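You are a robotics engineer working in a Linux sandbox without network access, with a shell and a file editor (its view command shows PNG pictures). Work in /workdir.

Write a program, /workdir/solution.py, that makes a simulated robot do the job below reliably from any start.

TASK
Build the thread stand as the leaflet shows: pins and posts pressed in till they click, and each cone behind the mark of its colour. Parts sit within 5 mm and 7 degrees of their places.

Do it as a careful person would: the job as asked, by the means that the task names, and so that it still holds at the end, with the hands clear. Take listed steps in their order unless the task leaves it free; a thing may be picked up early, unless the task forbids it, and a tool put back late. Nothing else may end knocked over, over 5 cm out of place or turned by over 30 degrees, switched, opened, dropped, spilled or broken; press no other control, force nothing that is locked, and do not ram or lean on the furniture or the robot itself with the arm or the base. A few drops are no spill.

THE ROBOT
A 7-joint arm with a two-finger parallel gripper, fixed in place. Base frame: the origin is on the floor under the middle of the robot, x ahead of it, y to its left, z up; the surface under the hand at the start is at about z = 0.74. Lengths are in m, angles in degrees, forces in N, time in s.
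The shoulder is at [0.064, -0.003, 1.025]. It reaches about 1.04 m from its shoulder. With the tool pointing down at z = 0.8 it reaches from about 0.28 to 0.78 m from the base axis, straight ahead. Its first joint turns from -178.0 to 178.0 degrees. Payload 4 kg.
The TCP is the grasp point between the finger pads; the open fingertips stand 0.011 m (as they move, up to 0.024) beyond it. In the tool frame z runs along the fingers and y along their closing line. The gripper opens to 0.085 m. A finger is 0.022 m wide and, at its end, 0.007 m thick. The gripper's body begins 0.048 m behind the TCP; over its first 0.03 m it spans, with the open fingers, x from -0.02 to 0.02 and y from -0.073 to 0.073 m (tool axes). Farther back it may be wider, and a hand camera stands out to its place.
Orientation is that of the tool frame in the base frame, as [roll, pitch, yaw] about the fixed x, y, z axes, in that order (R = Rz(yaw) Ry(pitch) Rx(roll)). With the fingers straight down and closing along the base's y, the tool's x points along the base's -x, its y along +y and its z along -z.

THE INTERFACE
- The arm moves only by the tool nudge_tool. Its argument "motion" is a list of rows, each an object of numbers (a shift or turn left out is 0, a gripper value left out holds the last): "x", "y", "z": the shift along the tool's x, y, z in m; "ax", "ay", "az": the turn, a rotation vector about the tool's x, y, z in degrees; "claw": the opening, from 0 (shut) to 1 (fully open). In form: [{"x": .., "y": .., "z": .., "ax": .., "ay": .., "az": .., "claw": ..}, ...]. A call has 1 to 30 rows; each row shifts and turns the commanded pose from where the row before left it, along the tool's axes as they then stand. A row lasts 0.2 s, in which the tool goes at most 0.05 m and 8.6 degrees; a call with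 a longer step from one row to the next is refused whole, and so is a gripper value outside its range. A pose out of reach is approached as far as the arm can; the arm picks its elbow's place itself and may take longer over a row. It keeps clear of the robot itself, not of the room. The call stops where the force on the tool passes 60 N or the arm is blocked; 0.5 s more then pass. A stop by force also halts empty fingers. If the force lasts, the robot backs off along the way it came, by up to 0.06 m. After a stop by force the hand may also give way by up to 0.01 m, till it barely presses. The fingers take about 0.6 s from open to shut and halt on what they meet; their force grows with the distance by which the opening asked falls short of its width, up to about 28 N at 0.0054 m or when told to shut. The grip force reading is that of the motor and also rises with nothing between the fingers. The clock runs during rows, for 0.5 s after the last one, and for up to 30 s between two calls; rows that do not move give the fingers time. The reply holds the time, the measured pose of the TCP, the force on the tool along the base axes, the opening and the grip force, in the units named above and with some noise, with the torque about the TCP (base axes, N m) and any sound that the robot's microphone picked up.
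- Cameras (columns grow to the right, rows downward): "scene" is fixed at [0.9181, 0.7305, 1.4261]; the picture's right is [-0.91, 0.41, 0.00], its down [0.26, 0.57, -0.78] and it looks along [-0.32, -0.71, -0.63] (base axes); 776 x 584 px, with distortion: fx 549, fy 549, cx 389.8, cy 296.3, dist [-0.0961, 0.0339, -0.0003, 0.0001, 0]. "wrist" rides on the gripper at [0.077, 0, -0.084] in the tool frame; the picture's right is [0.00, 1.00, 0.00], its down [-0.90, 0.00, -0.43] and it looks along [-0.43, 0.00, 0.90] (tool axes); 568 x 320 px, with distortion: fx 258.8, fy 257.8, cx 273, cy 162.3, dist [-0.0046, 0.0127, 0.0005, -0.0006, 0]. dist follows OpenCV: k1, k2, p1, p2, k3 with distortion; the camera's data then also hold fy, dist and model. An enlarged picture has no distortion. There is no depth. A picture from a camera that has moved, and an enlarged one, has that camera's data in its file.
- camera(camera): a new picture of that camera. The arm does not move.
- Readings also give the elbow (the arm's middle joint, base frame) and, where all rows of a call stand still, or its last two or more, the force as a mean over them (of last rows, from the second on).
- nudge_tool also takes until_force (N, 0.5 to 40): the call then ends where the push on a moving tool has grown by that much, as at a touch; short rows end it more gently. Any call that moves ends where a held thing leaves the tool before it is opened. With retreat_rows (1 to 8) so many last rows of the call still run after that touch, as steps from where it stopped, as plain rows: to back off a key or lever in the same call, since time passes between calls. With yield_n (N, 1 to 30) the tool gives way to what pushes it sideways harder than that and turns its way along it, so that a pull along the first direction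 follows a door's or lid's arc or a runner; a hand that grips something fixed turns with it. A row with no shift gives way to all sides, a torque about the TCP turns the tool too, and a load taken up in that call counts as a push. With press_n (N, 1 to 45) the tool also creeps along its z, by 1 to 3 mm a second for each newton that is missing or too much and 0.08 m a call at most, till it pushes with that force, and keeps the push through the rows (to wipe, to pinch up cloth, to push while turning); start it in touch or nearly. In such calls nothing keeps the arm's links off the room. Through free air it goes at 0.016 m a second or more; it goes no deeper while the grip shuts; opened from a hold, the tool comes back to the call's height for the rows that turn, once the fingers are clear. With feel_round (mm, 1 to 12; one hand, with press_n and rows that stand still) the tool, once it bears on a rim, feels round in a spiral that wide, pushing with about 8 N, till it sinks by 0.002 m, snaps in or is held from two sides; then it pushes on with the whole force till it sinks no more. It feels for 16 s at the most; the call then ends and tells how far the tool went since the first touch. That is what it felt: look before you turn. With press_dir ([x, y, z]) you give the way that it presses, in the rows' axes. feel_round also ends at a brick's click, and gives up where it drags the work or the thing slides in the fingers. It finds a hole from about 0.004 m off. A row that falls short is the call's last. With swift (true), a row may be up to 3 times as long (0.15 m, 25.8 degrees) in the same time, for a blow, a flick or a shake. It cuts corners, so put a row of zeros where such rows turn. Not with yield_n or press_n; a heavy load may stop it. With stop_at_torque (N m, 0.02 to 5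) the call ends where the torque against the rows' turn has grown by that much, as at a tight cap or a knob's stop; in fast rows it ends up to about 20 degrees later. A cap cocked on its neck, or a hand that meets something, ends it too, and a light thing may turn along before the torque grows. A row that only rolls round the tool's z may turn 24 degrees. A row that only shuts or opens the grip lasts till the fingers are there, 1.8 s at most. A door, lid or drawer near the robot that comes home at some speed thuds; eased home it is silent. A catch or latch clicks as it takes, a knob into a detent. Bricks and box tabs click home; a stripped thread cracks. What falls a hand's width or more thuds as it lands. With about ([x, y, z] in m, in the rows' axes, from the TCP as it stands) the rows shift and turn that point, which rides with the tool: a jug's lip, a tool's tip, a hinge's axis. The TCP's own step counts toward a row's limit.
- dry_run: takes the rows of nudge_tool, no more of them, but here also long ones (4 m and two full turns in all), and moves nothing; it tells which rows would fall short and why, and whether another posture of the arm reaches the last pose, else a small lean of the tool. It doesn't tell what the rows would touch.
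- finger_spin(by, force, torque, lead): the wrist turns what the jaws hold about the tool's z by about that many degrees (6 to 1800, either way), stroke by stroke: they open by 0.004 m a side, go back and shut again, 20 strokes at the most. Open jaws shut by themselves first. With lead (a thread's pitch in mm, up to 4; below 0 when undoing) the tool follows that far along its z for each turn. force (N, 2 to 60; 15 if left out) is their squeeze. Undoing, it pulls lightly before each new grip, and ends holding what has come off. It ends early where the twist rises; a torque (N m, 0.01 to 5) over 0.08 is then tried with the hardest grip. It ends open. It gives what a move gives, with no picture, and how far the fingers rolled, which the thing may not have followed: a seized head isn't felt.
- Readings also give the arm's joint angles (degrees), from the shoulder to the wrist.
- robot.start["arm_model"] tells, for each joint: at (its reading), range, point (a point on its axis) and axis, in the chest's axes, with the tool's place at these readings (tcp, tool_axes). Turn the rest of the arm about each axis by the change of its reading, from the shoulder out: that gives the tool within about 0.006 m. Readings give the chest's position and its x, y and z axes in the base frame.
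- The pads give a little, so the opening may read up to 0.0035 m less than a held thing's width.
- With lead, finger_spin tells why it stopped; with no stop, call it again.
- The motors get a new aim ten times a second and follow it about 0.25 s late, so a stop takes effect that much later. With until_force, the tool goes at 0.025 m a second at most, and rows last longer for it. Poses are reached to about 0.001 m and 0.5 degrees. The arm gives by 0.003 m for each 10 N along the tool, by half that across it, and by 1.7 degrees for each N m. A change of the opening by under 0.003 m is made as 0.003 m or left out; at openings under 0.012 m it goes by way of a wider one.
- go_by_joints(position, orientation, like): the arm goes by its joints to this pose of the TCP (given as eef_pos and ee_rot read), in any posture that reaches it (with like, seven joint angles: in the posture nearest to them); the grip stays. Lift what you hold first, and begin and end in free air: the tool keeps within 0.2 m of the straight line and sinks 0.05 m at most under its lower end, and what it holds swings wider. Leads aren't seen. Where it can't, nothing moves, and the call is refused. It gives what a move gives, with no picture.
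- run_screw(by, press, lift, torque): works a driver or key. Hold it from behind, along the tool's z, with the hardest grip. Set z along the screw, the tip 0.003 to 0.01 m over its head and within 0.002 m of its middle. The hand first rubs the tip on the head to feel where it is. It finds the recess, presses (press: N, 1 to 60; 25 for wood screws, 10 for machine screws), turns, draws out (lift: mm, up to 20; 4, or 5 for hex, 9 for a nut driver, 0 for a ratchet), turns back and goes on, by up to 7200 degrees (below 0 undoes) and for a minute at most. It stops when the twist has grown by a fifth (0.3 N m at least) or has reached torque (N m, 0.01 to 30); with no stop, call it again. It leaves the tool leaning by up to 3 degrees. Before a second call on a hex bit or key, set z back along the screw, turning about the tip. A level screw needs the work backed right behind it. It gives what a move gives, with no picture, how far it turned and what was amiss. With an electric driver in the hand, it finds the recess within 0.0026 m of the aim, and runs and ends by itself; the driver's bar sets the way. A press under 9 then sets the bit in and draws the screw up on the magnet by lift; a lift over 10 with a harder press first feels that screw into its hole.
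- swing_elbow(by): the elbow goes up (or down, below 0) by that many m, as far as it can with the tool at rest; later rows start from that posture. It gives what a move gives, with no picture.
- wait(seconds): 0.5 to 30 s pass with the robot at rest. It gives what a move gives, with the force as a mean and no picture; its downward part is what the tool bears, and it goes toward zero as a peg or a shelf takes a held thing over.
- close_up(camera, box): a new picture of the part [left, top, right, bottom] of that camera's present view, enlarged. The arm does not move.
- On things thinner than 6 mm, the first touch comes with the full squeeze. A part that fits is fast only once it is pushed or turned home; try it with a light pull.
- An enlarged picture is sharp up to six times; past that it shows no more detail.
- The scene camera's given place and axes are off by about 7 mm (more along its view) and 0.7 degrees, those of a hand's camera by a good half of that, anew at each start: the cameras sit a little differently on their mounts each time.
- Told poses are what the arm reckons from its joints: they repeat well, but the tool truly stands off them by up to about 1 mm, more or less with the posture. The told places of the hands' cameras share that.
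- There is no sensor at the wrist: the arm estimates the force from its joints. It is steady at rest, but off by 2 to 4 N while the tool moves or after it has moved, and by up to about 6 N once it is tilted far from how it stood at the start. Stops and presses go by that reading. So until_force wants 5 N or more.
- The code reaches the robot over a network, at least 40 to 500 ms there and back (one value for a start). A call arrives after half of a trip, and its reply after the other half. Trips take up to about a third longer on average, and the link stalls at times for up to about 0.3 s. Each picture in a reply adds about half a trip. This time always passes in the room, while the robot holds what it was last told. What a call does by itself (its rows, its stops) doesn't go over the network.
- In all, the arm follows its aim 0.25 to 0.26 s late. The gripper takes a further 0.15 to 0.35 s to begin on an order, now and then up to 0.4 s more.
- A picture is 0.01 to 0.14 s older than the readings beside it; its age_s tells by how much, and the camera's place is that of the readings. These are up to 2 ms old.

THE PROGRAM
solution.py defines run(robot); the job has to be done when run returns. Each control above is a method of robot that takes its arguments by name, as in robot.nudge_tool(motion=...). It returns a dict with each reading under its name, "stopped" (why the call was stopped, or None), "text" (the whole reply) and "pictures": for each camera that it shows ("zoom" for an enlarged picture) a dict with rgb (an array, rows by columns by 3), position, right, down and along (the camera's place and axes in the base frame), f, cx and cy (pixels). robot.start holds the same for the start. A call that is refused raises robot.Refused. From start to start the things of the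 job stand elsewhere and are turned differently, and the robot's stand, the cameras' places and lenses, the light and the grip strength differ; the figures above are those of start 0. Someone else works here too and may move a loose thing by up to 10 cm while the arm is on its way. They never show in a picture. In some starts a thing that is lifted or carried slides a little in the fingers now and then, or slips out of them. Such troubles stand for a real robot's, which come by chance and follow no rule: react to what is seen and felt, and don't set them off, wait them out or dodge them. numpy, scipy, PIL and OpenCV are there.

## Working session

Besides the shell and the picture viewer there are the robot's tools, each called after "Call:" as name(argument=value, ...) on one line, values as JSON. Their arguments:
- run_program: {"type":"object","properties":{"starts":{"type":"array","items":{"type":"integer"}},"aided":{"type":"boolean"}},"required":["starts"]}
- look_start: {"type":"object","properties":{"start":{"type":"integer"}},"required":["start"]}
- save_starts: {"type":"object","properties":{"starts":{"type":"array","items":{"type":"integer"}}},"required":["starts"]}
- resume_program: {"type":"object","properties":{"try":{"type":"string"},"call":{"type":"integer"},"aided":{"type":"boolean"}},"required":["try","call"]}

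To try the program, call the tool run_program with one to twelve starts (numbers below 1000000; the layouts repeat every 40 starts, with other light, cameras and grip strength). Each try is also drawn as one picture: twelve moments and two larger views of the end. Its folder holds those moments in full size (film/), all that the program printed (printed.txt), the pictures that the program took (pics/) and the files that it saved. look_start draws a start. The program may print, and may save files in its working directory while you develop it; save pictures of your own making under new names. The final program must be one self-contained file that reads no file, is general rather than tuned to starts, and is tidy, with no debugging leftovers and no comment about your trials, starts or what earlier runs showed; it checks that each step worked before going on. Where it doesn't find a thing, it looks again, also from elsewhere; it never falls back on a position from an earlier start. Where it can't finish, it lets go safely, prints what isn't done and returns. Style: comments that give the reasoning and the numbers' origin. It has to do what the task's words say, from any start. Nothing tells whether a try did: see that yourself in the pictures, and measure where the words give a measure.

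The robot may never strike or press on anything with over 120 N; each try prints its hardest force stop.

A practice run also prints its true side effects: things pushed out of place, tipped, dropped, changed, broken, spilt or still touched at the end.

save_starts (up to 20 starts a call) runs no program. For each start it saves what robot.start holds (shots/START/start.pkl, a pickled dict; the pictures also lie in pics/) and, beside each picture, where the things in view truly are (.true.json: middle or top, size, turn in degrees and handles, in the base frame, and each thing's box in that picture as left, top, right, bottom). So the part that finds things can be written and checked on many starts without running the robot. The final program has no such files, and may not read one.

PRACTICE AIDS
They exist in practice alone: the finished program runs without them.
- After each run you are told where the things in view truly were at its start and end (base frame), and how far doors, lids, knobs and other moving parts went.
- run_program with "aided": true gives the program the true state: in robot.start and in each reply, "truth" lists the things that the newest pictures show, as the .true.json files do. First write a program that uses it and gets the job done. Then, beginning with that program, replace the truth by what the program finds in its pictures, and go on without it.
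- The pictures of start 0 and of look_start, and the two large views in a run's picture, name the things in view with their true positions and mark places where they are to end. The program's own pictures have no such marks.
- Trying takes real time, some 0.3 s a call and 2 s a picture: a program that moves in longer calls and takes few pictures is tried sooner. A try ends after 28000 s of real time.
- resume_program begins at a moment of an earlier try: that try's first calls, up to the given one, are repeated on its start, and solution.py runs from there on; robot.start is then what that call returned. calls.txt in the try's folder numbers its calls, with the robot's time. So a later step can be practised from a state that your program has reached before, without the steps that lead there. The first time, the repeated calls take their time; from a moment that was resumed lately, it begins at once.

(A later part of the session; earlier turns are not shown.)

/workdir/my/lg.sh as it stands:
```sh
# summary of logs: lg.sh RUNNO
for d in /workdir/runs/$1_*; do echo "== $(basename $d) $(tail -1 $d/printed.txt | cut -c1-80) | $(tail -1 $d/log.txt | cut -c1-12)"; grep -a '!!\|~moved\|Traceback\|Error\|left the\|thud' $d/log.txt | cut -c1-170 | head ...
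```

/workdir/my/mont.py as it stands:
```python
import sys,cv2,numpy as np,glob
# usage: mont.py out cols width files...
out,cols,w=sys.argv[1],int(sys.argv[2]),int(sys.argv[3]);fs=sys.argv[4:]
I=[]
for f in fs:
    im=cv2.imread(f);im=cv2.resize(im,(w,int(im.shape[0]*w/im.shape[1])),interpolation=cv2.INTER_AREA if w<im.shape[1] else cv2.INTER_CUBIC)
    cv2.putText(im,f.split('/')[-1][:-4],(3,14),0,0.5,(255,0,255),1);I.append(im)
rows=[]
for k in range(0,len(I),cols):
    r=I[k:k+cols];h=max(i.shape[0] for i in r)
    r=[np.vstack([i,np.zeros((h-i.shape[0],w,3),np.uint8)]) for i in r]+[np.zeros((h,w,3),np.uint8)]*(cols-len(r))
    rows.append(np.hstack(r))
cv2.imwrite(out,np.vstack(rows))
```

Call:
run_program(starts=[103,110,112,113,114,115,116,117,118,119,120,121], aided=true)

```text
start 103: the program ran to its end; ended at 227 s after 197 calls; force stops 0; side effects: none; picture: runs/019_start103/film.png
truly, at the start (base frame, m): thread stand base middle [0.75, -0.01, 0.751], turned 90.0 degrees; felted saucer middle [0.75, -0.225, 0.753], turned 90.0 degrees; cone holder middle [0.75, 0.247, 0.768], turned 90.0 degrees; red overlocker cone middle [0.66, 0.327, 0.803], turned 90.0 degrees; felted saucer middle [0.66, -0.225, 0.753], turned 90.0 degrees; cone holder middle [0.66, 0.247, 0.768], turned 90.0 degrees; yellow overlocker cone middle [0.57, 0.327, 0.803], turned 90.0 degrees; felted saucer middle [0.57, -0.225, 0.753], turned 90.0 degrees; cone holder middle [0.57, 0.247, 0.768], turned 90.0 degrees; blue overlocker cone middle [0.75, 0.327, 0.803], turned 90.0 degrees; thread guide middle [0.66, -0.365, 0.761], turned 180.0 degrees; spool pin middle [0.75, 0.187, 0.81], turned 90.0 degrees; spool pin middle [0.66, 0.187, 0.81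], turned 90.0 degrees; spool pin middle [0.57, 0.187, 0.81], turned 90.0 degrees; tall post middle [0.69, -0.305, 0.864], turned 90.0 degrees; tall post middle [0.59, -0.305, 0.864], turned 90.0 degrees
truly, at the end (base frame, m): thread stand base middle [0.685, -0.01, 0.751], turned 90.0 degrees; felted saucer middle [0.75, -0.225, 0.753], turned 90.0 degrees; cone holder middle [0.75, 0.247, 0.768], turned 90.0 degrees; red overlocker cone middle [0.66, 0.327, 0.803], turned 90.0 degrees; felted saucer middle [0.66, -0.225, 0.753], turned 90.0 degrees; cone holder middle [0.66, 0.247, 0.768], turned 90.0 degrees; yellow overlocker cone middle [0.57, 0.327, 0.803], turned 90.0 degrees; felted saucer middle [0.57, -0.225, 0.753], turned 90.0 degrees; cone holder middle [0.57, 0.247, 0.768], turned 90.0 degrees; blue overlocker cone middle [0.75, 0.327, 0.803], turned 90.0 degrees; thread guide middle [0.66, -0.365, 0.761], turned 180.0 degrees; spool pin middle [0.681, 0.068, 0.811], turned 75.0 degrees; spool pin middle [0.737, -0.009, 0.763], turned 96.0 degrees; spool pin middle [0.7, 0.066, 0.766], turned -70.0 degrees; tall post middle [0.69, -0.305, 0.864], turned 90.0 degrees; tall post middle [0.59, -0.305, 0.864], turned 90.0 degrees
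pin: it is not on its seat
pin: the arm did not get there: it fell short
pin: the arm did not get there: it fell short
pin: the arm did not get there: it fell short
pin: the arm did not get there: it fell short
pin: the arm did not get there: it fell short
pin: the arm did not get there: it fell short
pin: it is not on its seat
Stopped, because the pin could not be put in place. Not in place: pin, pin, saucer, saucer, saucer, holder, holder, holder, red cone, yellow cone, blue cone, post, post, guide.

start 110: the program ran to its end; ended at 534 s after 417 calls; force stops 0; side effects: none; picture: runs/019_start110/film.png
truly, at the start (base frame, m): thread stand base middle [0.75, -0.01, 0.751], turned 90.0 degrees; felted saucer middle [0.75, -0.225, 0.753], turned 90.0 degrees; cone holder middle [0.75, 0.247, 0.768], turned 90.0 degrees; red overlocker cone middle [0.66, 0.327, 0.803], turned 90.0 degrees; felted saucer middle [0.66, -0.225, 0.753], turned 90.0 degrees; cone holder middle [0.66, 0.247, 0.768], turned 90.0 degrees; yellow overlocker cone middle [0.57, 0.327, 0.803], turned 90.0 degrees; felted saucer middle [0.57, -0.225, 0.753], turned 90.0 degrees; cone holder middle [0.57, 0.247, 0.768], turned 90.0 degrees; blue overlocker cone middle [0.75, 0.327, 0.803], turned 90.0 degrees; thread guide middle [0.66, -0.365, 0.761], turned 180.0 degrees; spool pin middle [0.75, 0.187, 0.81], turned 90.0 degrees; spool pin middle [0.66, 0.187, 0.81], turned 90.0 degrees; spool pin middle [0.57, 0.187, 0.81], turned 90.0 degrees; tall post middle [0.69, -0.305, 0.864], turned 90.0 degrees; tall post middle [0.59, -0.305, 0.864], turned 90.0 degrees
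truly, at the end (base frame, m): thread stand base middle [0.689, -0.01, 0.751], turned 90.0 degrees; felted saucer middle [0.75, -0.225, 0.753], turned 90.0 degrees; cone holder middle [0.75, 0.247, 0.768], turned 90.0 degrees; red overlocker cone middle [0.66, 0.327, 0.803], turned 90.0 degrees; felted saucer middle [0.66, -0.225, 0.753], turned 90.0 degrees; cone holder middle [0.66, 0.247, 0.768], turned 90.0 degrees; yellow overlocker cone middle [0.57, 0.327, 0.803], turned 90.0 degrees; felted saucer middle [0.57, -0.225, 0.753], turned 90.0 degrees; cone holder middle [0.57, 0.247, 0.768], turned 90.0 degrees; blue overlocker cone middle [0.75, 0.327, 0.803], turned 90.0 degrees; thread guide middle [0.66, -0.365, 0.761], turned 180.0 degrees; spool pin middle [0.685, -0.01, 0.81], turned 75.0 degrees; spool pin middle [0.685, 0.068, 0.81], turned 75.0 degrees; spool pin middle [0.6, 0.174, 0.752], turned -63.0 degrees; tall post middle [0.69, -0.305, 0.864], turned 90.0 degrees; tall post middle [0.59, -0.305, 0.864], turned 90.0 degrees
pin: it does not find its way in
pin: it does not click
pin: it does not click
pin: it does not click
pin: it does not click
pin: it does not click
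pin: it does not click
pin: it does not click
Stopped, because the pin could not be put in place. Not in place: pin, saucer, saucer, saucer, holder, holder, holder, red cone, yellow cone, blue cone, post, post, guide.

start 112: the program ran to its end; ended at 561 s after 386 calls; force stops 0; side effects: none; picture: runs/019_start112/film.png
truly, at the start (base frame, m): thread stand base middle [0.75, -0.01, 0.751], turned 90.0 degrees; felted saucer middle [0.75, -0.225, 0.753], turned 90.0 degrees; cone holder middle [0.75, 0.247, 0.768], turned 90.0 degrees; red overlocker cone middle [0.66, 0.327, 0.803], turned 90.0 degrees; felted saucer middle [0.66, -0.225, 0.753], turned 90.0 degrees; cone holder middle [0.66, 0.247, 0.768], turned 90.0 degrees; yellow overlocker cone middle [0.57, 0.327, 0.803], turned 90.0 degrees; felted saucer middle [0.57, -0.225, 0.753], turned 90.0 degrees; cone holder middle [0.57, 0.247, 0.768], turned 90.0 degrees; blue overlocker cone middle [0.75, 0.327, 0.803], turned 90.0 degrees; thread guide middle [0.66, -0.365, 0.761], turned 180.0 degrees; spool pin middle [0.75, 0.187, 0.81], turned 90.0 degrees; spool pin middle [0.66, 0.187, 0.81], turned 90.0 degrees; spool pin middle [0.57, 0.187, 0.81], turned 90.0 degrees; tall post middle [0.69, -0.305, 0.864], turned 90.0 degrees; tall post middle [0.59, -0.305, 0.864], turned 90.0 degrees
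truly, at the end (base frame, m): thread stand base middle [0.689, -0.01, 0.751], turned 90.0 degrees; felted saucer middle [0.685, 0.068, 0.767], turned 105.0 degrees; red overlocker cone middle [0.686, -0.088, 0.828], turned 60.0 degrees; felted saucer middle [0.685, -0.009, 0.767], turned 105.0 degrees; cone holder middle [0.686, -0.01, 0.793], turned 62.0 degrees; yellow overlocker cone middle [0.686, -0.01, 0.828], turned 50.0 degrees; felted saucer middle [0.686, -0.088, 0.767], turned 105.0 degrees; blue overlocker cone middle [0.685, 0.069, 0.828], turned 50.0 degrees; thread guide middle [0.685, -0.01, 0.968], turned 90.0 degrees; spool pin middle [0.685, -0.01, 0.811], turned 75.0 degrees; spool pin middle [0.685, 0.068, 0.811], turned 75.0 degrees; spool pin middle [0.686, -0.088, 0.811], turned 75.0 degrees; tall post middle [0.685, -0.145, 0.865], turned 120.0 degrees; tall post middle [0.685, 0.125, 0.865], turned 120.0 degrees; thread stand leaflet middle [0.385, -0.01, 0.873], turned 90.0 degrees
holder: it is no longer where it was
The thread stand is built.

start 113: the program ran to its end; ended at 592 s after 406 calls; force stops 0; side effects: none; picture: runs/019_start113/film.png
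truly, at the start (base frame, m): thread stand base middle [0.75, -0.01, 0.751], turned 90.0 degrees; felted saucer middle [0.75, -0.225, 0.753], turned 90.0 degrees; cone holder middle [0.75, 0.247, 0.768], turned 90.0 degrees; red overlocker cone middle [0.66, 0.327, 0.803], turned 90.0 degrees; felted saucer middle [0.66, -0.225, 0.753], turned 90.0 degrees; cone holder middle [0.66, 0.247, 0.768], turned 90.0 degrees; yellow overlocker cone middle [0.57, 0.327, 0.803], turned 90.0 degrees; felted saucer middle [0.57, -0.225, 0.753], turned 90.0 degrees; cone holder middle [0.57, 0.247, 0.768], turned 90.0 degrees; blue overlocker cone middle [0.75, 0.327, 0.803], turned 90.0 degrees; thread guide middle [0.66, -0.365, 0.761], turned 180.0 degrees; spool pin middle [0.75, 0.187, 0.81], turned 90.0 degrees; spool pin middle [0.66, 0.187, 0.81], turned 90.0 degrees; spool pin middle [0.57, 0.187, 0.81], turned 90.0 degrees; tall post middle [0.69, -0.305, 0.864], turned 90.0 degrees; tall post middle [0.59, -0.305, 0.864], turned 90.0 degrees
truly, at the end (base frame, m): thread stand base middle [0.689, -0.01, 0.751], turned 90.0 degrees; felted saucer middle [0.684, -0.088, 0.767], turned -178.0 degrees; red overlocker cone middle [0.686, -0.088, 0.828], turned 60.0 degrees; felted saucer middle [0.686, 0.068, 0.767], turned 105.0 degrees; cone holder middle [0.685, -0.009, 0.793], turned 59.0 degrees; yellow overlocker cone middle [0.685, -0.009, 0.828], turned 50.0 degrees; felted saucer middle [0.685, -0.01, 0.767], turned 120.0 degrees; blue overlocker cone middle [0.685, 0.067, 0.828], turned 50.0 degrees; thread guide middle [0.685, -0.01, 0.968], turned 90.0 degrees; spool pin middle [0.685, -0.009, 0.811], turned 75.0 degrees; spool pin middle [0.685,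 0.068, 0.811], turned 74.0 degrees; spool pin middle [0.685, -0.088, 0.811], turned 76.0 degrees; tall post middle [0.684, -0.145, 0.865], turned 120.0 degrees; tall post middle [0.685, 0.125, 0.865], turned 120.0 degrees; thread stand leaflet middle [0.385, -0.01, 0.873], turned 90.0 degrees
saucer: the fingers did not close on it
saucer: the hand cannot get at one
The thread stand is built.

start 114: the program ran to its end; ended at 606 s after 404 calls; force stops 0; side effects: none; picture: runs/019_start114/film.png
truly, at the start (base frame, m): thread stand base middle [0.75, -0.01, 0.751], turned 90.0 degrees; felted saucer middle [0.75, -0.225, 0.753], turned 90.0 degrees; cone holder middle [0.75, 0.247, 0.768], turned 90.0 degrees; red overlocker cone middle [0.66, 0.327, 0.803], turned 90.0 degrees; felted saucer middle [0.66, -0.225, 0.753], turned 90.0 degrees; cone holder middle [0.66, 0.247, 0.768], turned 90.0 degrees; yellow overlocker cone middle [0.57, 0.327, 0.803], turned 90.0 degrees; felted saucer middle [0.57, -0.225, 0.753], turned 90.0 degrees; cone holder middle [0.57, 0.247, 0.768], turned 90.0 degrees; blue overlocker cone middle [0.75, 0.327, 0.803], turned 90.0 degrees; thread guide middle [0.66, -0.365, 0.761], turned 180.0 degrees; spool pin middle [0.75, 0.187, 0.81], turned 90.0 degrees; spool pin middle [0.66, 0.187, 0.81], turned 90.0 degrees; spool pin middle [0.57, 0.187, 0.81], turned 90.0 degrees; tall post middle [0.69, -0.305, 0.864], turned 90.0 degrees; tall post middle [0.59, -0.305, 0.864], turned 90.0 degrees
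truly, at the end (base frame, m): thread stand base middle [0.689, -0.01, 0.751], turned 90.0 degrees; felted saucer middle [0.685, 0.069, 0.767], turned 105.0 degrees; red overlocker cone middle [0.686, -0.089, 0.828], turned 60.0 degrees; felted saucer middle [0.686, -0.01, 0.767], turned 106.0 degrees; cone holder middle [0.686, -0.011, 0.793], turned 60.0 degrees; yellow overlocker cone middle [0.686, -0.011, 0.828], turned 50.0 degrees; felted saucer middle [0.685, -0.089, 0.767], turned 105.0 degrees; blue overlocker cone middle [0.685, 0.069, 0.828], turned 50.0 degrees; thread guide middle [0.685, -0.009, 0.968], turned 90.0 degrees; spool pin middle [0.685, -0.01, 0.812], turned 75.0 degrees; spool pin middle [0.686, 0.068, 0.811], turned 75.0 degrees; spool pin middle [0.685, -0.089, 0.811], turned 75.0 degrees; tall post middle [0.684, -0.145, 0.865], turned 120.0 degrees; tall post middle [0.685, 0.125, 0.865], turned 120.0 degrees; thread stand leaflet middle [0.385, -0.01, 0.873], turned 90.0 degrees
The thread stand is built.

start 115: the program ran to its end; ended at 630 s after 393 calls; force stops 0; side effects: none; picture: runs/019_start115/film.png
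truly, at the start (base frame, m): thread stand base middle [0.75, -0.01, 0.751], turned 90.0 degrees; felted saucer middle [0.75, -0.225, 0.753], turned 90.0 degrees; cone holder middle [0.75, 0.247, 0.768], turned 90.0 degrees; red overlocker cone middle [0.66, 0.327, 0.803], turned 90.0 degrees; felted saucer middle [0.66, -0.225, 0.753], turned 90.0 degrees; cone holder middle [0.66, 0.247, 0.768], turned 90.0 degrees; yellow overlocker cone middle [0.57, 0.327, 0.803], turned 90.0 degrees; felted saucer middle [0.57, -0.225, 0.753], turned 90.0 degrees; cone holder middle [0.57, 0.247, 0.768], turned 90.0 degrees; blue overlocker cone middle [0.75, 0.327, 0.803], turned 90.0 degrees; thread guide middle [0.66, -0.365, 0.761], turned 180.0 degrees; spool pin middle [0.75, 0.187, 0.81], turned 90.0 degrees; spool pin middle [0.66, 0.187, 0.81], turned 90.0 degrees; spool pin middle [0.57, 0.187, 0.81], turned 90.0 degrees; tall post middle [0.69, -0.305, 0.864], turned 90.0 degrees; tall post middle [0.59, -0.305, 0.864], turned 90.0 degrees
truly, at the end (base frame, m): thread stand base middle [0.689, -0.01, 0.751], turned 90.0 degrees; felted saucer middle [0.684, -0.088, 0.767], turned 174.0 degrees; red overlocker cone middle [0.684, -0.088, 0.828], turned 60.0 degrees; felted saucer middle [0.686, 0.068, 0.767], turned 105.0 degrees; cone holder middle [0.686, -0.01, 0.793], turned 60.0 degrees; yellow overlocker cone middle [0.686, -0.01, 0.828], turned 50.0 degrees; felted saucer middle [0.686, -0.01, 0.767], turned 105.0 degrees; blue overlocker cone middle [0.686, 0.069, 0.828], turned 50.0 degrees; thread guide middle [0.685, -0.01, 0.968], turned 89.0 degrees; spool pin middle [0.686, -0.01, 0.811], turned 75.0 degrees; spool pin middle [0.686, 0.069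, 0.811], turned 75.0 degrees; spool pin middle [0.684, -0.088, 0.811], turned 75.0 degrees; tall post middle [0.684, -0.145, 0.865], turned 117.0 degrees; tall post middle [0.686, 0.125, 0.865], turned 119.0 degrees; thread stand leaflet middle [0.385, -0.01, 0.873], turned 90.0 degrees
saucer: the fingers did not close on it
The thread stand is built.

start 116: the program ran to its end; ended at 596 s after 400 calls; force stops 0; side effects: none; picture: runs/019_start116/film.png
truly, at the start (base frame, m): thread stand base middle [0.75, -0.01, 0.751], turned 90.0 degrees; felted saucer middle [0.75, -0.225, 0.753], turned 90.0 degrees; cone holder middle [0.75, 0.247, 0.768], turned 90.0 degrees; red overlocker cone middle [0.66, 0.327, 0.803], turned 90.0 degrees; felted saucer middle [0.66, -0.225, 0.753], turned 90.0 degrees; cone holder middle [0.66, 0.247, 0.768], turned 90.0 degrees; yellow overlocker cone middle [0.57, 0.327, 0.803], turned 90.0 degrees; felted saucer middle [0.57, -0.225, 0.753], turned 90.0 degrees; cone holder middle [0.57, 0.247, 0.768], turned 90.0 degrees; blue overlocker cone middle [0.75, 0.327, 0.803], turned 90.0 degrees; thread guide middle [0.66, -0.365, 0.761], turned 180.0 degrees; spool pin middle [0.75, 0.187, 0.81], turned 90.0 degrees; spool pin middle [0.66, 0.187, 0.81], turned 90.0 degrees; spool pin middle [0.57, 0.187, 0.81], turned 90.0 degrees; tall post middle [0.69, -0.305, 0.864], turned 90.0 degrees; tall post middle [0.59, -0.305, 0.864], turned 90.0 degrees
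truly, at the end (base frame, m): thread stand base middle [0.686, -0.01, 0.751], turned 90.0 degrees; felted saucer middle [0.683, 0.068, 0.767], turned 105.0 degrees; red overlocker cone middle [0.682, -0.089, 0.828], turned 61.0 degrees; felted saucer middle [0.683, -0.009, 0.767], turned 105.0 degrees; cone holder middle [0.682, -0.011, 0.793], turned 56.0 degrees; yellow overlocker cone middle [0.681, -0.011, 0.828], turned 50.0 degrees; felted saucer middle [0.683, -0.088, 0.767], turned 121.0 degrees; blue overlocker cone middle [0.682, 0.067, 0.828], turned 50.0 degrees; thread guide middle [0.683, -0.01, 0.968], turned 90.0 degrees; spool pin middle [0.682, -0.01, 0.812], turned 75.0 degrees; spool pin middle [0.682, 0.068, 0.811], turned 74.0 degrees; spool pin middle [0.683, -0.088, 0.811], turned 76.0 degrees; tall post middle [0.682, -0.145, 0.865], turned 120.0 degrees; tall post middle [0.683, 0.125, 0.865], turned 120.0 degrees; thread stand leaflet middle [0.385, -0.01, 0.873], turned 90.0 degrees
The thread stand is built.

start 117: the program ran to its end; ended at 650 s after 409 calls; force stops 0; side effects: none; picture: runs/019_start117/film.png
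truly, at the start (base frame, m): thread stand base middle [0.75, -0.01, 0.751], turned 90.0 degrees; felted saucer middle [0.75, -0.225, 0.753], turned 90.0 degrees; cone holder middle [0.75, 0.247, 0.768], turned 90.0 degrees; red overlocker cone middle [0.66, 0.327, 0.803], turned 90.0 degrees; felted saucer middle [0.66, -0.225, 0.753], turned 90.0 degrees; cone holder middle [0.66, 0.247, 0.768], turned 90.0 degrees; yellow overlocker cone middle [0.57, 0.327, 0.803], turned 90.0 degrees; felted saucer middle [0.57, -0.225, 0.753], turned 90.0 degrees; cone holder middle [0.57, 0.247, 0.768], turned 90.0 degrees; blue overlocker cone middle [0.75, 0.327, 0.803], turned 90.0 degrees; thread guide middle [0.66, -0.365, 0.761], turned 180.0 degrees; spool pin middle [0.75, 0.187, 0.81], turned 90.0 degrees; spool pin middle [0.66, 0.187, 0.81], turned 90.0 degrees; spool pin middle [0.57, 0.187, 0.81], turned 90.0 degrees; tall post middle [0.69, -0.305, 0.864], turned 90.0 degrees; tall post middle [0.59, -0.305, 0.864], turned 90.0 degrees
truly, at the end (base frame, m): thread stand base middle [0.69, -0.01, 0.751], turned 90.0 degrees; felted saucer middle [0.687, 0.068, 0.767], turned 105.0 degrees; red overlocker cone middle [0.686, -0.087, 0.828], turned 59.0 degrees; felted saucer middle [0.687, -0.01, 0.767], turned 105.0 degrees; cone holder middle [0.686, -0.01, 0.793], turned 65.0 degrees; yellow overlocker cone middle [0.686, -0.01, 0.828], turned 50.0 degrees; felted saucer middle [0.685, -0.089, 0.767], turned 105.0 degrees; blue overlocker cone middle [0.685, 0.068, 0.828], turned 50.0 degrees; thread guide middle [0.686, -0.011, 0.968], turned 90.0 degrees; spool pin middle [0.686, -0.01, 0.811], turned 75.0 degrees; spool pin middle [0.686, 0.068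, 0.811], turned 75.0 degrees; spool pin middle [0.686, -0.088, 0.811], turned 75.0 degrees; tall post middle [0.685, -0.145, 0.865], turned 120.0 degrees; tall post middle [0.686, 0.125, 0.865], turned 120.0 degrees; thread stand leaflet middle [0.385, -0.01, 0.873], turned 90.0 degrees
The thread stand is built.

start 118: the program ran to its end; ended at 630 s after 387 calls; force stops 0; side effects: none; picture: runs/019_start118/film.png
truly, at the start (base frame, m): thread stand base middle [0.75, -0.01, 0.751], turned 90.0 degrees; felted saucer middle [0.75, -0.225, 0.753], turned 90.0 degrees; cone holder middle [0.75, 0.247, 0.768], turned 90.0 degrees; red overlocker cone middle [0.66, 0.327, 0.803], turned 90.0 degrees; felted saucer middle [0.66, -0.225, 0.753], turned 90.0 degrees; cone holder middle [0.66, 0.247, 0.768], turned 90.0 degrees; yellow overlocker cone middle [0.57, 0.327, 0.803], turned 90.0 degrees; felted saucer middle [0.57, -0.225, 0.753], turned 90.0 degrees; cone holder middle [0.57, 0.247, 0.768], turned 90.0 degrees; blue overlocker cone middle [0.75, 0.327, 0.803], turned 90.0 degrees; thread guide middle [0.66, -0.365, 0.761], turned 180.0 degrees; spool pin middle [0.75, 0.187, 0.81], turned 90.0 degrees; spool pin middle [0.66, 0.187, 0.81], turned 90.0 degrees; spool pin middle [0.57, 0.187, 0.81], turned 90.0 degrees; tall post middle [0.69, -0.305, 0.864], turned 90.0 degrees; tall post middle [0.59, -0.305, 0.864], turned 90.0 degrees
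truly, at the end (base frame, m): thread stand base middle [0.689, -0.01, 0.751], turned 90.0 degrees; felted saucer middle [0.685, 0.067, 0.767], turned 105.0 degrees; red overlocker cone middle [0.684, -0.089, 0.828], turned 60.0 degrees; felted saucer middle [0.685, -0.01, 0.767], turned 105.0 degrees; cone holder middle [0.685, -0.011, 0.793], turned 61.0 degrees; yellow overlocker cone middle [0.685, -0.011, 0.828], turned 50.0 degrees; felted saucer middle [0.685, -0.088, 0.767], turned 120.0 degrees; blue overlocker cone middle [0.685, 0.067, 0.828], turned 50.0 degrees; thread guide middle [0.685, -0.011, 0.968], turned 90.0 degrees; spool pin middle [0.685, -0.01, 0.811], turned 75.0 degrees; spool pin middle [0.685, 0.067, 0.811], turned 75.0 degrees; spool pin middle [0.685, -0.088, 0.811], turned 75.0 degrees; tall post middle [0.685, -0.145, 0.865], turned 120.0 degrees; tall post middle [0.684, 0.125, 0.865], turned 120.0 degrees; thread stand leaflet middle [0.385, -0.01, 0.873], turned 90.0 degrees
The thread stand is built.

start 119: the program ran to its end; ended at 570 s after 402 calls; force stops 0; side effects: none; picture: runs/019_start119/film.png
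truly, at the start (base frame, m): thread stand base middle [0.75, -0.01, 0.751], turned 90.0 degrees; felted saucer middle [0.75, -0.225, 0.753], turned 90.0 degrees; cone holder middle [0.75, 0.247, 0.768], turned 90.0 degrees; red overlocker cone middle [0.66, 0.327, 0.803], turned 90.0 degrees; felted saucer middle [0.66, -0.225, 0.753], turned 90.0 degrees; cone holder middle [0.66, 0.247, 0.768], turned 90.0 degrees; yellow overlocker cone middle [0.57, 0.327, 0.803], turned 90.0 degrees; felted saucer middle [0.57, -0.225, 0.753], turned 90.0 degrees; cone holder middle [0.57, 0.247, 0.768], turned 90.0 degrees; blue overlocker cone middle [0.75, 0.327, 0.803], turned 90.0 degrees; thread guide middle [0.66, -0.365, 0.761], turned 180.0 degrees; spool pin middle [0.75, 0.187, 0.81], turned 90.0 degrees; spool pin middle [0.66, 0.187, 0.81], turned 90.0 degrees; spool pin middle [0.57, 0.187, 0.81], turned 90.0 degrees; tall post middle [0.69, -0.305, 0.864], turned 90.0 degrees; tall post middle [0.59, -0.305, 0.864], turned 90.0 degrees
truly, at the end (base frame, m): thread stand base middle [0.685, -0.01, 0.751], turned 90.0 degrees; felted saucer middle [0.682, 0.067, 0.767], turned 105.0 degrees; red overlocker cone middle [0.682, -0.088, 0.828], turned 61.0 degrees; felted saucer middle [0.681, -0.011, 0.767], turned 105.0 degrees; cone holder middle [0.682, -0.011, 0.793], turned 60.0 degrees; yellow overlocker cone middle [0.682, -0.011, 0.828], turned 51.0 degrees; felted saucer middle [0.682, -0.088, 0.767], turned 105.0 degrees; blue overlocker cone middle [0.682, 0.067, 0.828], turned 50.0 degrees; thread guide middle [0.681, -0.011, 0.968], turned 90.0 degrees; spool pin middle [0.682, -0.01, 0.811], turned 75.0 degrees; spool pin middle [0.681,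 0.068, 0.811], turned 75.0 degrees; spool pin middle [0.682, -0.088, 0.811], turned 75.0 degrees; tall post middle [0.681, -0.145, 0.865], turned 120.0 degrees; tall post middle [0.681, 0.125, 0.865], turned 120.0 degrees; thread stand leaflet middle [0.385, -0.01, 0.873], turned 90.0 degrees
The thread stand is built.

start 120: the program ran to its end; ended at 635 s after 428 calls; force stops 0; side effects: none; picture: runs/019_start120/film.png
truly, at the start (base frame, m): thread stand base middle [0.75, -0.01, 0.751], turned 90.0 degrees; felted saucer middle [0.75, -0.225, 0.753], turned 90.0 degrees; cone holder middle [0.75, 0.247, 0.768], turned 90.0 degrees; red overlocker cone middle [0.66, 0.327, 0.803], turned 90.0 degrees; felted saucer middle [0.66, -0.225, 0.753], turned 90.0 degrees; cone holder middle [0.66, 0.247, 0.768], turned 90.0 degrees; yellow overlocker cone middle [0.57, 0.327, 0.803], turned 90.0 degrees; felted saucer middle [0.57, -0.225, 0.753], turned 90.0 degrees; cone holder middle [0.57, 0.247, 0.768], turned 90.0 degrees; blue overlocker cone middle [0.75, 0.327, 0.803], turned 90.0 degrees; thread guide middle [0.66, -0.365, 0.761], turned 180.0 degrees; spool pin middle [0.75, 0.187, 0.81], turned 90.0 degrees; spool pin middle [0.66, 0.187, 0.81], turned 90.0 degrees; spool pin middle [0.57, 0.187, 0.81], turned 90.0 degrees; tall post middle [0.69, -0.305, 0.864], turned 90.0 degrees; tall post middle [0.59, -0.305, 0.864], turned 90.0 degrees
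truly, at the end (base frame, m): thread stand base middle [0.69, -0.01, 0.751], turned 90.0 degrees; felted saucer middle [0.686, 0.068, 0.767], turned 105.0 degrees; red overlocker cone middle [0.686, -0.088, 0.828], turned 60.0 degrees; felted saucer middle [0.686, -0.01, 0.767], turned 105.0 degrees; yellow overlocker cone middle [0.685, -0.01, 0.828], turned 51.0 degrees; felted saucer middle [0.686, -0.088, 0.767], turned 120.0 degrees; blue overlocker cone middle [0.686, 0.067, 0.828], turned 50.0 degrees; thread guide middle [0.652, -0.293, 0.77], turned 167.0 degrees; tall post middle [0.686, -0.145, 0.865], turned 120.0 degrees; tall post middle [0.685, 0.125, 0.865], turned 120.0 degrees; post board middle [0.66, -0.285, 0.754], turned 90.0 degrees
guide: it slipped out of the fingers
guide: it is no longer where it was
guide: it is no longer where it was
guide: it is no longer where it was
guide: it is no longer where it was
guide: it is no longer where it was
guide: it is no longer where it was
guide: it is no longer where it was
Stopped, because the guide could not be put in place. Not in place: guide.

start 121: the program ran to its end; ended at 568 s after 394 calls; force stops 0; side effects: none; picture: runs/019_start121/film.png
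truly, at the start (base frame, m): thread stand base middle [0.75, -0.01, 0.751], turned 90.0 degrees; felted saucer middle [0.75, -0.225, 0.753], turned 90.0 degrees; cone holder middle [0.75, 0.247, 0.768], turned 90.0 degrees; red overlocker cone middle [0.66, 0.327, 0.803], turned 90.0 degrees; felted saucer middle [0.66, -0.225, 0.753], turned 90.0 degrees; cone holder middle [0.66, 0.247, 0.768], turned 90.0 degrees; yellow overlocker cone middle [0.57, 0.327, 0.803], turned 90.0 degrees; felted saucer middle [0.57, -0.225, 0.753], turned 90.0 degrees; cone holder middle [0.57, 0.247, 0.768], turned 90.0 degrees; blue overlocker cone middle [0.75, 0.327, 0.803], turned 90.0 degrees; thread guide middle [0.66, -0.365, 0.761], turned 180.0 degrees; spool pin middle [0.75, 0.187, 0.81], turned 90.0 degrees; spool pin middle [0.66, 0.187, 0.81], turned 90.0 degrees; spool pin middle [0.57, 0.187, 0.81], turned 90.0 degrees; tall post middle [0.69, -0.305, 0.864], turned 90.0 degrees; tall post middle [0.59, -0.305, 0.864], turned 90.0 degrees
truly, at the end (base frame, m): thread stand base middle [0.686, -0.01, 0.751], turned 90.0 degrees; felted saucer middle [0.683, 0.069, 0.767], turned 105.0 degrees; red overlocker cone middle [0.681, -0.088, 0.828], turned 60.0 degrees; felted saucer middle [0.682, -0.011, 0.767], turned 105.0 degrees; cone holder middle [0.681, -0.01, 0.793], turned 60.0 degrees; yellow overlocker cone middle [0.681, -0.01, 0.828], turned 50.0 degrees; felted saucer middle [0.682, -0.088, 0.767], turned 120.0 degrees; blue overlocker cone middle [0.683, 0.068, 0.828], turned 50.0 degrees; thread guide middle [0.681, -0.01, 0.968], turned 90.0 degrees; spool pin middle [0.682, -0.01, 0.811], turned 75.0 degrees; spool pin middle [0.683, 0.068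, 0.811], turned 75.0 degrees; spool pin middle [0.682, -0.088, 0.811], turned 75.0 degrees; tall post middle [0.681, -0.145, 0.865], turned 120.0 degrees; tall post middle [0.682, 0.125, 0.865], turned 119.0 degrees; thread stand leaflet middle [0.388, -0.046, 0.873], turned 88.0 degrees
The thread stand is built.
```

```bash
sh /workdir/my/lg.sh 019 7
```

```text
== 019_start103 Stopped, because the pin could not be put in place. Not in place: pin, pin, sauc |   224 c196 !
  187 c158 !! insert the arm did not get there: it fell short [ 0.6851 -0.009   0.8786] [-9.8, 42.1, -15.5, 80.6, 15.3, 43.4, -10.1]
  190 c160 !! insert the arm did not get there: it fell short [ 0.68   -0.0098  0.8998] [-10.1, 40.9, -16.0, 78.2, 14.1, 48.6, -8.9]
  195 c167 !! insert the arm did not get there: it fell short [ 0.6822 -0.0097  0.8772] [-10.5, 42.2, -16.4, 80.8, 15.8, 43.8, -10.6]
  198 c169 !! insert the arm did not get there: it fell short [ 0.68   -0.0107  0.9016] [-10.8, 41.1, -17.0, 77.6, 14.6, 49.5, -9.3]
  204 c176 !! insert the arm did not get there: it fell short [ 0.6845 -0.0094  0.8792] [-10.1, 42.2, -15.7, 80.2, 15.0, 44.1, -9.8]
  206 c178 !! insert the arm did not get there: it fell short [ 0.6797 -0.0109  0.8999] [-10.1, 41.2, -16.0, 77.4, 13.9, 49.7, -8.8]
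  219 c191    ~moved spool pin [ 0.719 -0.008  0.808] tilt 40 tcp [ 0.6811 -0.0094  0.8717]
== 019_start110 Stopped, because the pin could not be put in place. Not in place: pin, saucer, s |   529 c415  
  256 c183 !! insert it does not find its way in [ 0.6855 -0.0905  0.8688] [-17.5, 43.7, -14.4, 79.0, 11.4, 43.4, 1.3]
  292 c214 !! insert it does not click [ 0.6827 -0.0889  0.8343] [-16.7, 46.1, -13.0, 81.4, 11.2, 38.7, 1.2]
  330 c247 !! insert it does not click [ 0.6823 -0.0871  0.8152] [-15.9, 47.5, -11.7, 82.5, 10.6, 36.0, 1.1]
  369 c280 !! insert it does not click [ 0.6822 -0.0882  0.8141] [-16.5, 47.7, -12.5, 82.4, 11.4, 36.1, 1.2]
  407 c313 !! insert it does not click [ 0.683  -0.0878  0.8132] [-15.8, 47.7, -11.5, 82.3, 10.4, 36.0, 1.4]
  446 c346 !! insert it does not click [ 0.6823 -0.0886  0.8125] [-16.0, 47.6, -11.7, 83.0, 11.1, 35.1, 0.8]
  480 c376 !! insert it does not click [ 0.6823 -0.0884  0.8106] [-16.3, 48.1, -12.3, 82.3, 11.6, 35.9, 0.5]
== 019_start112 The thread stand is built. |   560 c385 i
  312 c221    ~moved cone holder [0.707 0.274 0.768] tilt 0 tcp [0.7452 0.2457 0.8826]
  312 c222 !! fetch it is no longer where it was [0.7448 0.2446 0.8375] [8.3, 51.7, -16.1, 76.0, 12.5, 24.4, 4.6]
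== 019_start113 The thread stand is built. |   590 c405 i
  162 c126    ~moved felted saucer [ 0.751 -0.248  0.753] tilt 0 tcp [ 0.7446 -0.2243  0.8322]
  163 c127    ~moved felted saucer [ 0.753 -0.312  0.753] tilt 0 tcp [ 0.7446 -0.2243  0.8322]
  168 c129 !! fetch the fingers did not close on it [ 0.7444 -0.226   0.7741] [-23.3, 55.5, -7.3, 80.2, 12.2, 14.7, -5.1]
  242 c176 !! fetch the hand cannot get at one [ 0.6759 -0.0088  0.922 ] [-10.3, 33.5, -13.9, 91.4, 14.1, 31.5, -9.9]
== 019_start114 The thread stand is built. |   604 c403 i
== 019_start115 The thread stand is built. |   628 c392 i
  183 c126    ~moved felted saucer [ 0.754 -0.295  0.753] tilt 0 tcp [ 0.7451 -0.2248  0.832 ]
  185 c127 !! fetch the fingers did not close on it [ 0.7459 -0.2245  0.7742] [-22.9, 55.6, -6.9, 79.9, 11.2, 14.8, -4.4]
== 019_start116 The thread stand is built. |   594 c399 i
== 019_start117 The thread stand is built. |   648 c408 i
== 019_start118 The thread stand is built. |   627 c386 i
== 019_start119 The thread stand is built. |   568 c401 i
== 019_start120 Stopped, because the guide could not be put in place. Not in place: guide. |   632 c427 !
  556 c383    . stopped in row 7: the held thing left the tool; the commanded pose is now the measured one ['heard: thud'] [0.6538, -0.25, 1.0383] F [-0.1, -0.3, -0.5] w 
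  556 c383 !! insert it slipped out of the fingers [ 0.6538 -0.25    1.0383] [-21.8, 36.6, 3.2, 58.0, -3.1, 70.5, 6.0]
  566 c389 !! fetch it is no longer where it was [ 0.6475 -0.2919  0.835 ] [-27.1, 48.5, 2.7, 74.1, -8.9, 43.6, 21.6]
  576 c395 !! fetch it is no longer where it was [ 0.6482 -0.292   0.8346] [-26.9, 48.4, 3.0, 74.4, -9.2, 43.1, 21.7]
  586 c401 !! fetch it is no longer where it was [ 0.6489 -0.2911  0.8348] [-26.7, 48.3, 3.1, 74.7, -9.5, 42.7, 22.1]
  598 c407 !! fetch it is no longer where it was [ 0.6484 -0.291   0.8352] [-26.6, 48.4, 3.4, 74.3, -9.7, 43.4, 22.1]
  608 c413 !! fetch it is no longer where it was [ 0.6475 -0.2905  0.8347] [-26.6, 48.2, 3.4, 74.8, -10.0, 42.9, 22.3]
== 019_start121 The thread stand is built. |   566 c393 i
```

```bash
cd /workdir/runs; sed -n '20,62p' 019_start103/log.txt | cut -c1-165; echo; grep -a -n "" 019_start110/log.txt | sed -n '46,66p' | cut -c1-165
```

```text
   38 c26 survey (0.55, 0.28) gui(661,-364) sau(750,-224) sau(661,-224) sau(571,-224) red(654,326) yel(572,328) blu(747,328) hol(570,249) hol(658,249) hol(748,249) s
   43 c28  f18 check_base base q 0.72 [ 0.7499 -0.0087  0.74  ] d [-0.3  0.1  0. ] lean 0.0 err [-0.1  1.3  0. ] tilt 0
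   58 c38  f19 check_base base q 0.73 [ 0.6849 -0.009   0.74  ] d [ 0.  -0.2  0. ] lean 0.0 err [-0.1  1.   0. ] tilt 0
   58 c38 draw_base_near [ 0.6849 -0.009   0.74  ] cpu 0.1
   63 c42  f20 measure_loose socket q 0.69 [0.75   0.1886 0.748 ] d [1.3 0.1 0. ] lean 0.0 
   63 c42  f21 measure_rod pin q 0.85 [0.75   0.1886 0.748 ] d [-0.4  0.1 -0. ] lean 0.2 err [-0.1  1.6  0.5] tilt 0
   70 c46 fetch pin yaw 15 w 0.0077 cpu 0.2
   74 c50  f22 check_base base q 0.61 [ 0.6852 -0.0086  0.74  ] d [0.2 0.4 0. ] lean 0.0 err [0.2 1.4 0. ] tilt 0
   74 c51  f23 find_hole hole q 1.00 [0.6807 0.0692 0.7595] d [-0.6 -0.2 -2.5] lean 0.0 
   74 c52  f24 measure_held pin q 0.80 [0.6627 0.0693 0.7968] d [ 0.   0.8 -0. ] lean 0.3 err [-0.2  1.6 -0.7] tilt 0
   74 c52  f25 measure_held pin q 0.79 [0.6627 0.0693 0.7964] d [-0.2  0.8  9.6] lean 0.3 err [-0.4  1.6 -1.1] tilt 0
   82 c58    . touch  [0.6829, 0.0681, 0.8539] F [-0.4, -0.1, 0.8] w 0.0077
   87 c63    .  ['heard: snap'] [0.683, 0.0679, 0.8487] F [-1.0, -1.0, 12.2] w 0.0077
   88 c64 insert 0.078 yaw -0 err [-0.3  2.3 -0.8] tilt 1 cpu 0.3
   92 c68  f26 is_seated pin q 0.78 [0.6817 0.0684 0.7481] d [ 0.4 -1.   0.1] lean 0.0 err [ 0.7  1.4 -0.4] tilt 0
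   92 c68 install pin 0.078 [1.1, 32.9, -10.9, 91.6, 18.1, 32.3, -22.4] cpu 0.6
   96 c71  f27 measure_loose socket q 0.72 [0.6599 0.1885 0.748 ] d [ 0.6 -0.1  0. ] lean 0.0 
   96 c71  f28 measure_rod pin q 0.82 [0.6599 0.1884 0.748 ] d [-0.3  0.1 -0. ] lean 0.1 err [-0.2  1.5  0.5] tilt 0
  103 c75 fetch pin yaw 15 w 0.0077 cpu 0.2
  109 c79  f29 check_base base q 0.74 [ 0.6855 -0.0086  0.74  ] d [ 0.3 -0.   0. ] lean 0.0 err [0.5 1.4 0. ] tilt 0
  109 c80  f30 find_hole hole q 1.00 [ 0.681  -0.0088  0.7598] d [-0.5 -0.1 -2.2] lean 0.0 
  109 c81  f31 measure_held pin q 0.79 [ 0.6632 -0.0079  0.7965] d [ 0.   1.  -0.1] lean 0.2 err [-0.   2.1  0. ] tilt 0
  109 c81  f32 measure_held pin q 0.79 [ 0.6631 -0.008   0.796 ] d [-0.3  1.   9.3] lean 0.3 err [-0.3  2.1 -0.5] tilt 0
  114 c84    . touch  [0.6814, -0.0094, 0.856] F [-0.6, -0.3, -1.6] w 0.0077
  120 c90    . touch  [0.6833, -0.0093, 0.8626] F [-1.7, -1.2, 1.5] w 0.0077
  127 c96    . touch  [0.6809, -0.0075, 0.8628] F [-0.2, -0.1, 2.1] w 0.0077
  133 c102    . touch  [0.6793, -0.0097, 0.8626] F [-0.9, -0.6, 2.7] w 0.0077
  139 c108    . touch  [0.6818, -0.0117, 0.8626] F [0.1, -0.4, 2.6] w 0.0077
  146 c114    . touch  [0.6863, -0.0091, 0.8538] F [0.1, -0.1, 1.8] w 0.0077
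  155 c123    .  ['heard: snap'] [0.6856, -0.0093, 0.8443] F [-0.7, 0.3, 17.6] w 0.0077
  156 c124 insert 0.0 yaw -0 err [ 1.6  1.4 -5.2] tilt 3 cpu 0.4
  161 c128  f33 is_seated pin q 0.12 [ 0.6816 -0.0089  0.7476] d [ 0.1 -0.2 -0.4] lean 0.0 err [-2.4  1.1 -0.9] tilt 3
  164 c132  f34 is_seated pin q 0.11 [ 0.6819 -0.0089  0.7458] d [ 0.4 -0.2 -2.2] lean 0.0 err [-2.1  1.1 -2.7] tilt 3
  167 c135  f35 examine_socket socket q 0.78 [ 0.5905 -0.3034  0.748 ] d [-3.   1.9  0. ] lean 0.0 
  167 c135  f36 measure_rod pin q 0.32 [ 0.5905 -0.3032  0.748 ] d [ 1.2 -2.9 -0. ] lean 1.5 err [ -92.9 -294.7   -0.5] tilt 3
  167 c135  f37 measure_rod post q 0.84 [ 0.5904 -0.3033  0.748 ] d [ 0.1 -2.6 -0. ] lean 0.7 err [0.5 0.3 0.5] tilt 0
  167 c136  f38 examine_socket socket q 0.72 [ 0.6902 -0.3034  0.748 ] d [-2.3 -1.1  0. ] lean 0.0 
  167 c136  f39 measure_rod pin q 0.30 [ 0.6904 -0.304   0.748 ] d [-2.9  5.5 -0.2] lean 3.1 err [   4.9 -291.    -0.6] tilt 3
  167 c136  f40 measure_rod post q 0.81 [ 0.6901 -0.3033  0.748 ] d [ 0.9 -2.5 -0. ] lean 0.7 err [0.6 0.4 0.5] tilt 0
  167 c137  f41 examine_socket socket q 0.07 [0.589  0.1714 0.748 ] d [-4.5 -6.3  0. ] lean 0.0 
  167 c138  f42 examine_socket socket q 0.30 [0.5237 0.1685 0.748 ] d [ 0.7 -0.2  0. ] lean 0.0 
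  167 c139  f43 examine_socket socket q 0.12 [0.6784 0.1707 0.748 ] d [-2.1 -7.   0. ] lean 0.0 
  167 c140  f44 examine_socket socket q 0.09 [0.7721 0.1758 0.748 ] d [ 1.6 -3.4  0. ] lean 0.0 

46:  133 c86    .  ['heard: snap'] [0.6839, -0.0101, 0.8478] F [-0.8, 0.5, 7.8] w 0.0076
47:  134 c87 insert 0.0 yaw 0 err [-1.1 -0.4 -0.3] tilt 0 cpu 0.4
48:  139 c91  f35 is_seated pin q 0.77 [ 0.6834 -0.0108  0.7474] d [ 0.4 -0.6 -0.6] lean 0.0 err [-1.6  0.2 -1.1] tilt 0
49:  139 c91 install pin 0.0 [-11.0, 33.1, -14.9, 91.7, 15.1, 31.9, -11.0] cpu 0.7
50:  143 c94  f36 measure_loose socket q 0.83 [0.5687 0.1861 0.748 ] d [ 0.1 -0.2  0. ] lean 0.0 
51:  143 c94  f37 measure_rod pin q 0.92 [0.5687 0.1861 0.748 ] d [-0.1 -0.  -0. ] lean 0.1 err [-1.3 -0.9  0.5] tilt 0
52:  152 c98 fetch pin yaw 15 w 0.0076 cpu 0.2
53:  157 c102  f38 check_base base q 0.84 [ 0.6872 -0.0099  0.74  ] d [0.2 0.2 0. ] lean 0.0 err [-1.8  0.1  0. ] tilt 0
54:  157 c103  f39 find_hole hole q 1.00 [ 0.6826 -0.0882  0.7603] d [-0.6 -0.3 -1.7] lean 0.0 
55:  157 c104  f40 measure_held pin q 0.82 [ 0.6651 -0.0885  0.7965] d [ 0.  -0.3  0.1] lean 0.0 err [-1.9  0.5  0. ] tilt 0
56:  157 c104  f41 measure_held pin q 0.82 [ 0.6651 -0.0885  0.7966] d [ 0.  -0.3 10.2] lean 0.0 err [-1.9  0.5  0.1] tilt 0
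57:  166 c110    . touch  [0.6833, -0.0885, 0.8565] F [-1.3, -0.1, -3.2] w 0.0076
58:  174 c116    . touch  [0.6847, -0.088, 0.8564] F [-1.7, 0.7, -3.2] w 0.0076
59:  182 c122    . touch  [0.6834, -0.0858, 0.8638] F [-1.0, -0.2, 0.5] w 0.0076
60:  189 c128    . touch  [0.681, -0.0878, 0.8637] F [-2.5, 0.5, 0.4] w 0.0076
61:  196 c134    . touch  [0.6829, -0.0901, 0.8635] F [-0.1, 1.1, -0.2] w 0.0076
62:  204 c140    . touch  [0.6872, -0.0872, 0.8562] F [-1.4, 0.2, -2.5] w 0.0076
63:  211 c146    . touch  [0.6856, -0.0852, 0.8636] F [-0.3, 1.3, -0.2] w 0.0076
64:  219 c152    . touch  [0.6832, -0.0834, 0.8635] F [-1.0, 0.1, 1.1] w 0.0076
65:  226 c158    . touch  [0.6799, -0.0846, 0.8634] F [-1.4, 0.5, -0.2] w 0.0076
66:  233 c164    . touch  [0.6789, -0.0874, 0.8633] F [-0.8, 0.7, 0.6] w 0.0076
```

```bash
cd /workdir/runs; grep -a -A9 "fetch guide" 019_start120/log.txt | head -11 | cut -c1-150; sed -n '376,384p' 019_start120/calls.txt; echo; grep -a -h "insert .*yaw" 019_start1[12]*/log.txt | grep -v "err \[[ -]*[0-2]\.[0-9]* *[ -]*[0-2]\.[0-9]* *[ -]*[0-2]\.[0-9 ]*\]" | head; python - <<'E'
import re,glob
for f in sorted(glob.glob('/workdir/runs/019_*/log.txt')):
    L=[l for l in open(f) if 'measure_held' in l]
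    for a,b in zip(L[::2],L[1::2]):
        qa,qb=[float(re.search(r'q (\S+)',x)[1]) for x in (a,b)]; ea,eb=[float(re.search(r'err \[(.*?)\]',x)[1].split()[2]) for x in (a,b)]
        if qb>qa+.07 or abs(ea)>2.5: print(f[-11:-8],' '.join(a.split()[2:6]),qa,qb,ea,eb)
E
N=$(grep -a "measure_loose guide" 019_start120/log.txt | tail -1 | sed 's/.* f\([0-9]*\) measure.*/\1/'); M=$(grep -a "find_bar guide" 019_start120/log.txt | tail -1 | sed 's/.* f\([0-9]*\) find.*/\1/'); python /workdir/my/mont.py /workdir/my/a.png 2 700 019_start120/f/$N.jpg 019_start120/f/$M.jpg $(ls 019_start110/film/* | tail -1) $(ls 019_start103/film/* | tail -1)
```

```text
  552 c381 fetch guide yaw 0 w 0.0220 cpu 0.1
  556 c383    . stopped in row 7: the held thing left the tool; the commanded pose is now the measured one ['heard: thud'] [0.6538, -0.25, 1.0383] F [
  556 c383 !! insert it slipped out of the fingers [ 0.6538 -0.25    1.0383] [-21.8, 36.6, 3.2, 58.0, -3.1, 70.5, 6.0]
  560 c387  f131 find_bar guide q 0.75 [ 0.6521 -0.2922  0.756 ] d [-5.1  1.4  0. ] lean 0.0 err [ 0.1  0.8 -9. ] tilt 7
  560 c387 survey (0.55, -0.28) soc(589,-305) soc(748,187) soc(658,187) soc(569,187) soc(689,-304) gui(652,-292) cpu 1.9
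  566 c389  f132 measure_loose guide q 0.57 [ 0.6498 -0.2915  0.7592] d [-2.3  0.7  3.2] lean 0.0 err [-2.2  1.5 -5.8] tilt 7
  566 c389 !! fetch it is no longer where it was [ 0.6475 -0.2919  0.835 ] [-27.1, 48.5, 2.7, 74.1, -8.9, 43.6, 21.6]
  571 c393  f133 find_bar guide q 0.76 [ 0.6522 -0.2924  0.756 ] d [-6.3  1.1  0. ] lean 0.0 err [ 0.2  0.6 -9. ] tilt 7
  571 c393 survey (0.55, -0.28) soc(589,-305) soc(748,187) soc(658,187) soc(569,187) soc(689,-304) gui(652,-292) cpu 1.7
  576 c395  f134 measure_loose guide q 0.55 [ 0.6532 -0.2919  0.759 ] d [1.  0.5 3. ] lean 0.0 err [ 1.2  1.1 -6. ] tilt 7
376 544.1 s nudge_tool
377 544.2 s close_up
378 545.3 s nudge_tool
379 548.7 s nudge_tool
380 549.9 s nudge_tool
381 551.7 s nudge_tool
382 554.3 s nudge_tool
383 556.2 s nudge_tool
384 557.5 s nudge_tool

103 f61 measure_held pin q 0.56 0.45 4.1 -4.3
103 f65 measure_held pin q 0.6 0.43 3.4 -3.9
103 f69 measure_held pin q 0.68 0.61 7.8 3.6
110 f44 measure_held pin q 0.36 0.45 -0.0 -9.3
110 f48 measure_held pin q 0.29 0.32 -35.3 -33.6
110 f52 measure_held pin q 0.08 0.26 -55.3 -45.8
110 f56 measure_held pin q 0.13 0.22 -54.7 -64.4
110 f60 measure_held pin q 0.2 0.36 -54.1 -75.6
110 f64 measure_held pin q 0.2 0.38 -52.7 -70.5
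110 f68 measure_held pin q 0.25 0.42 -52.3 -66.2
112 f33 measure_held pin q 0.51 0.81 14.0 -0.7
114 f46 measure_held saucer q 0.31 0.83 5.9 0.5
115 f111 measure_held post q 0.47 0.71 14.1 1.8
```

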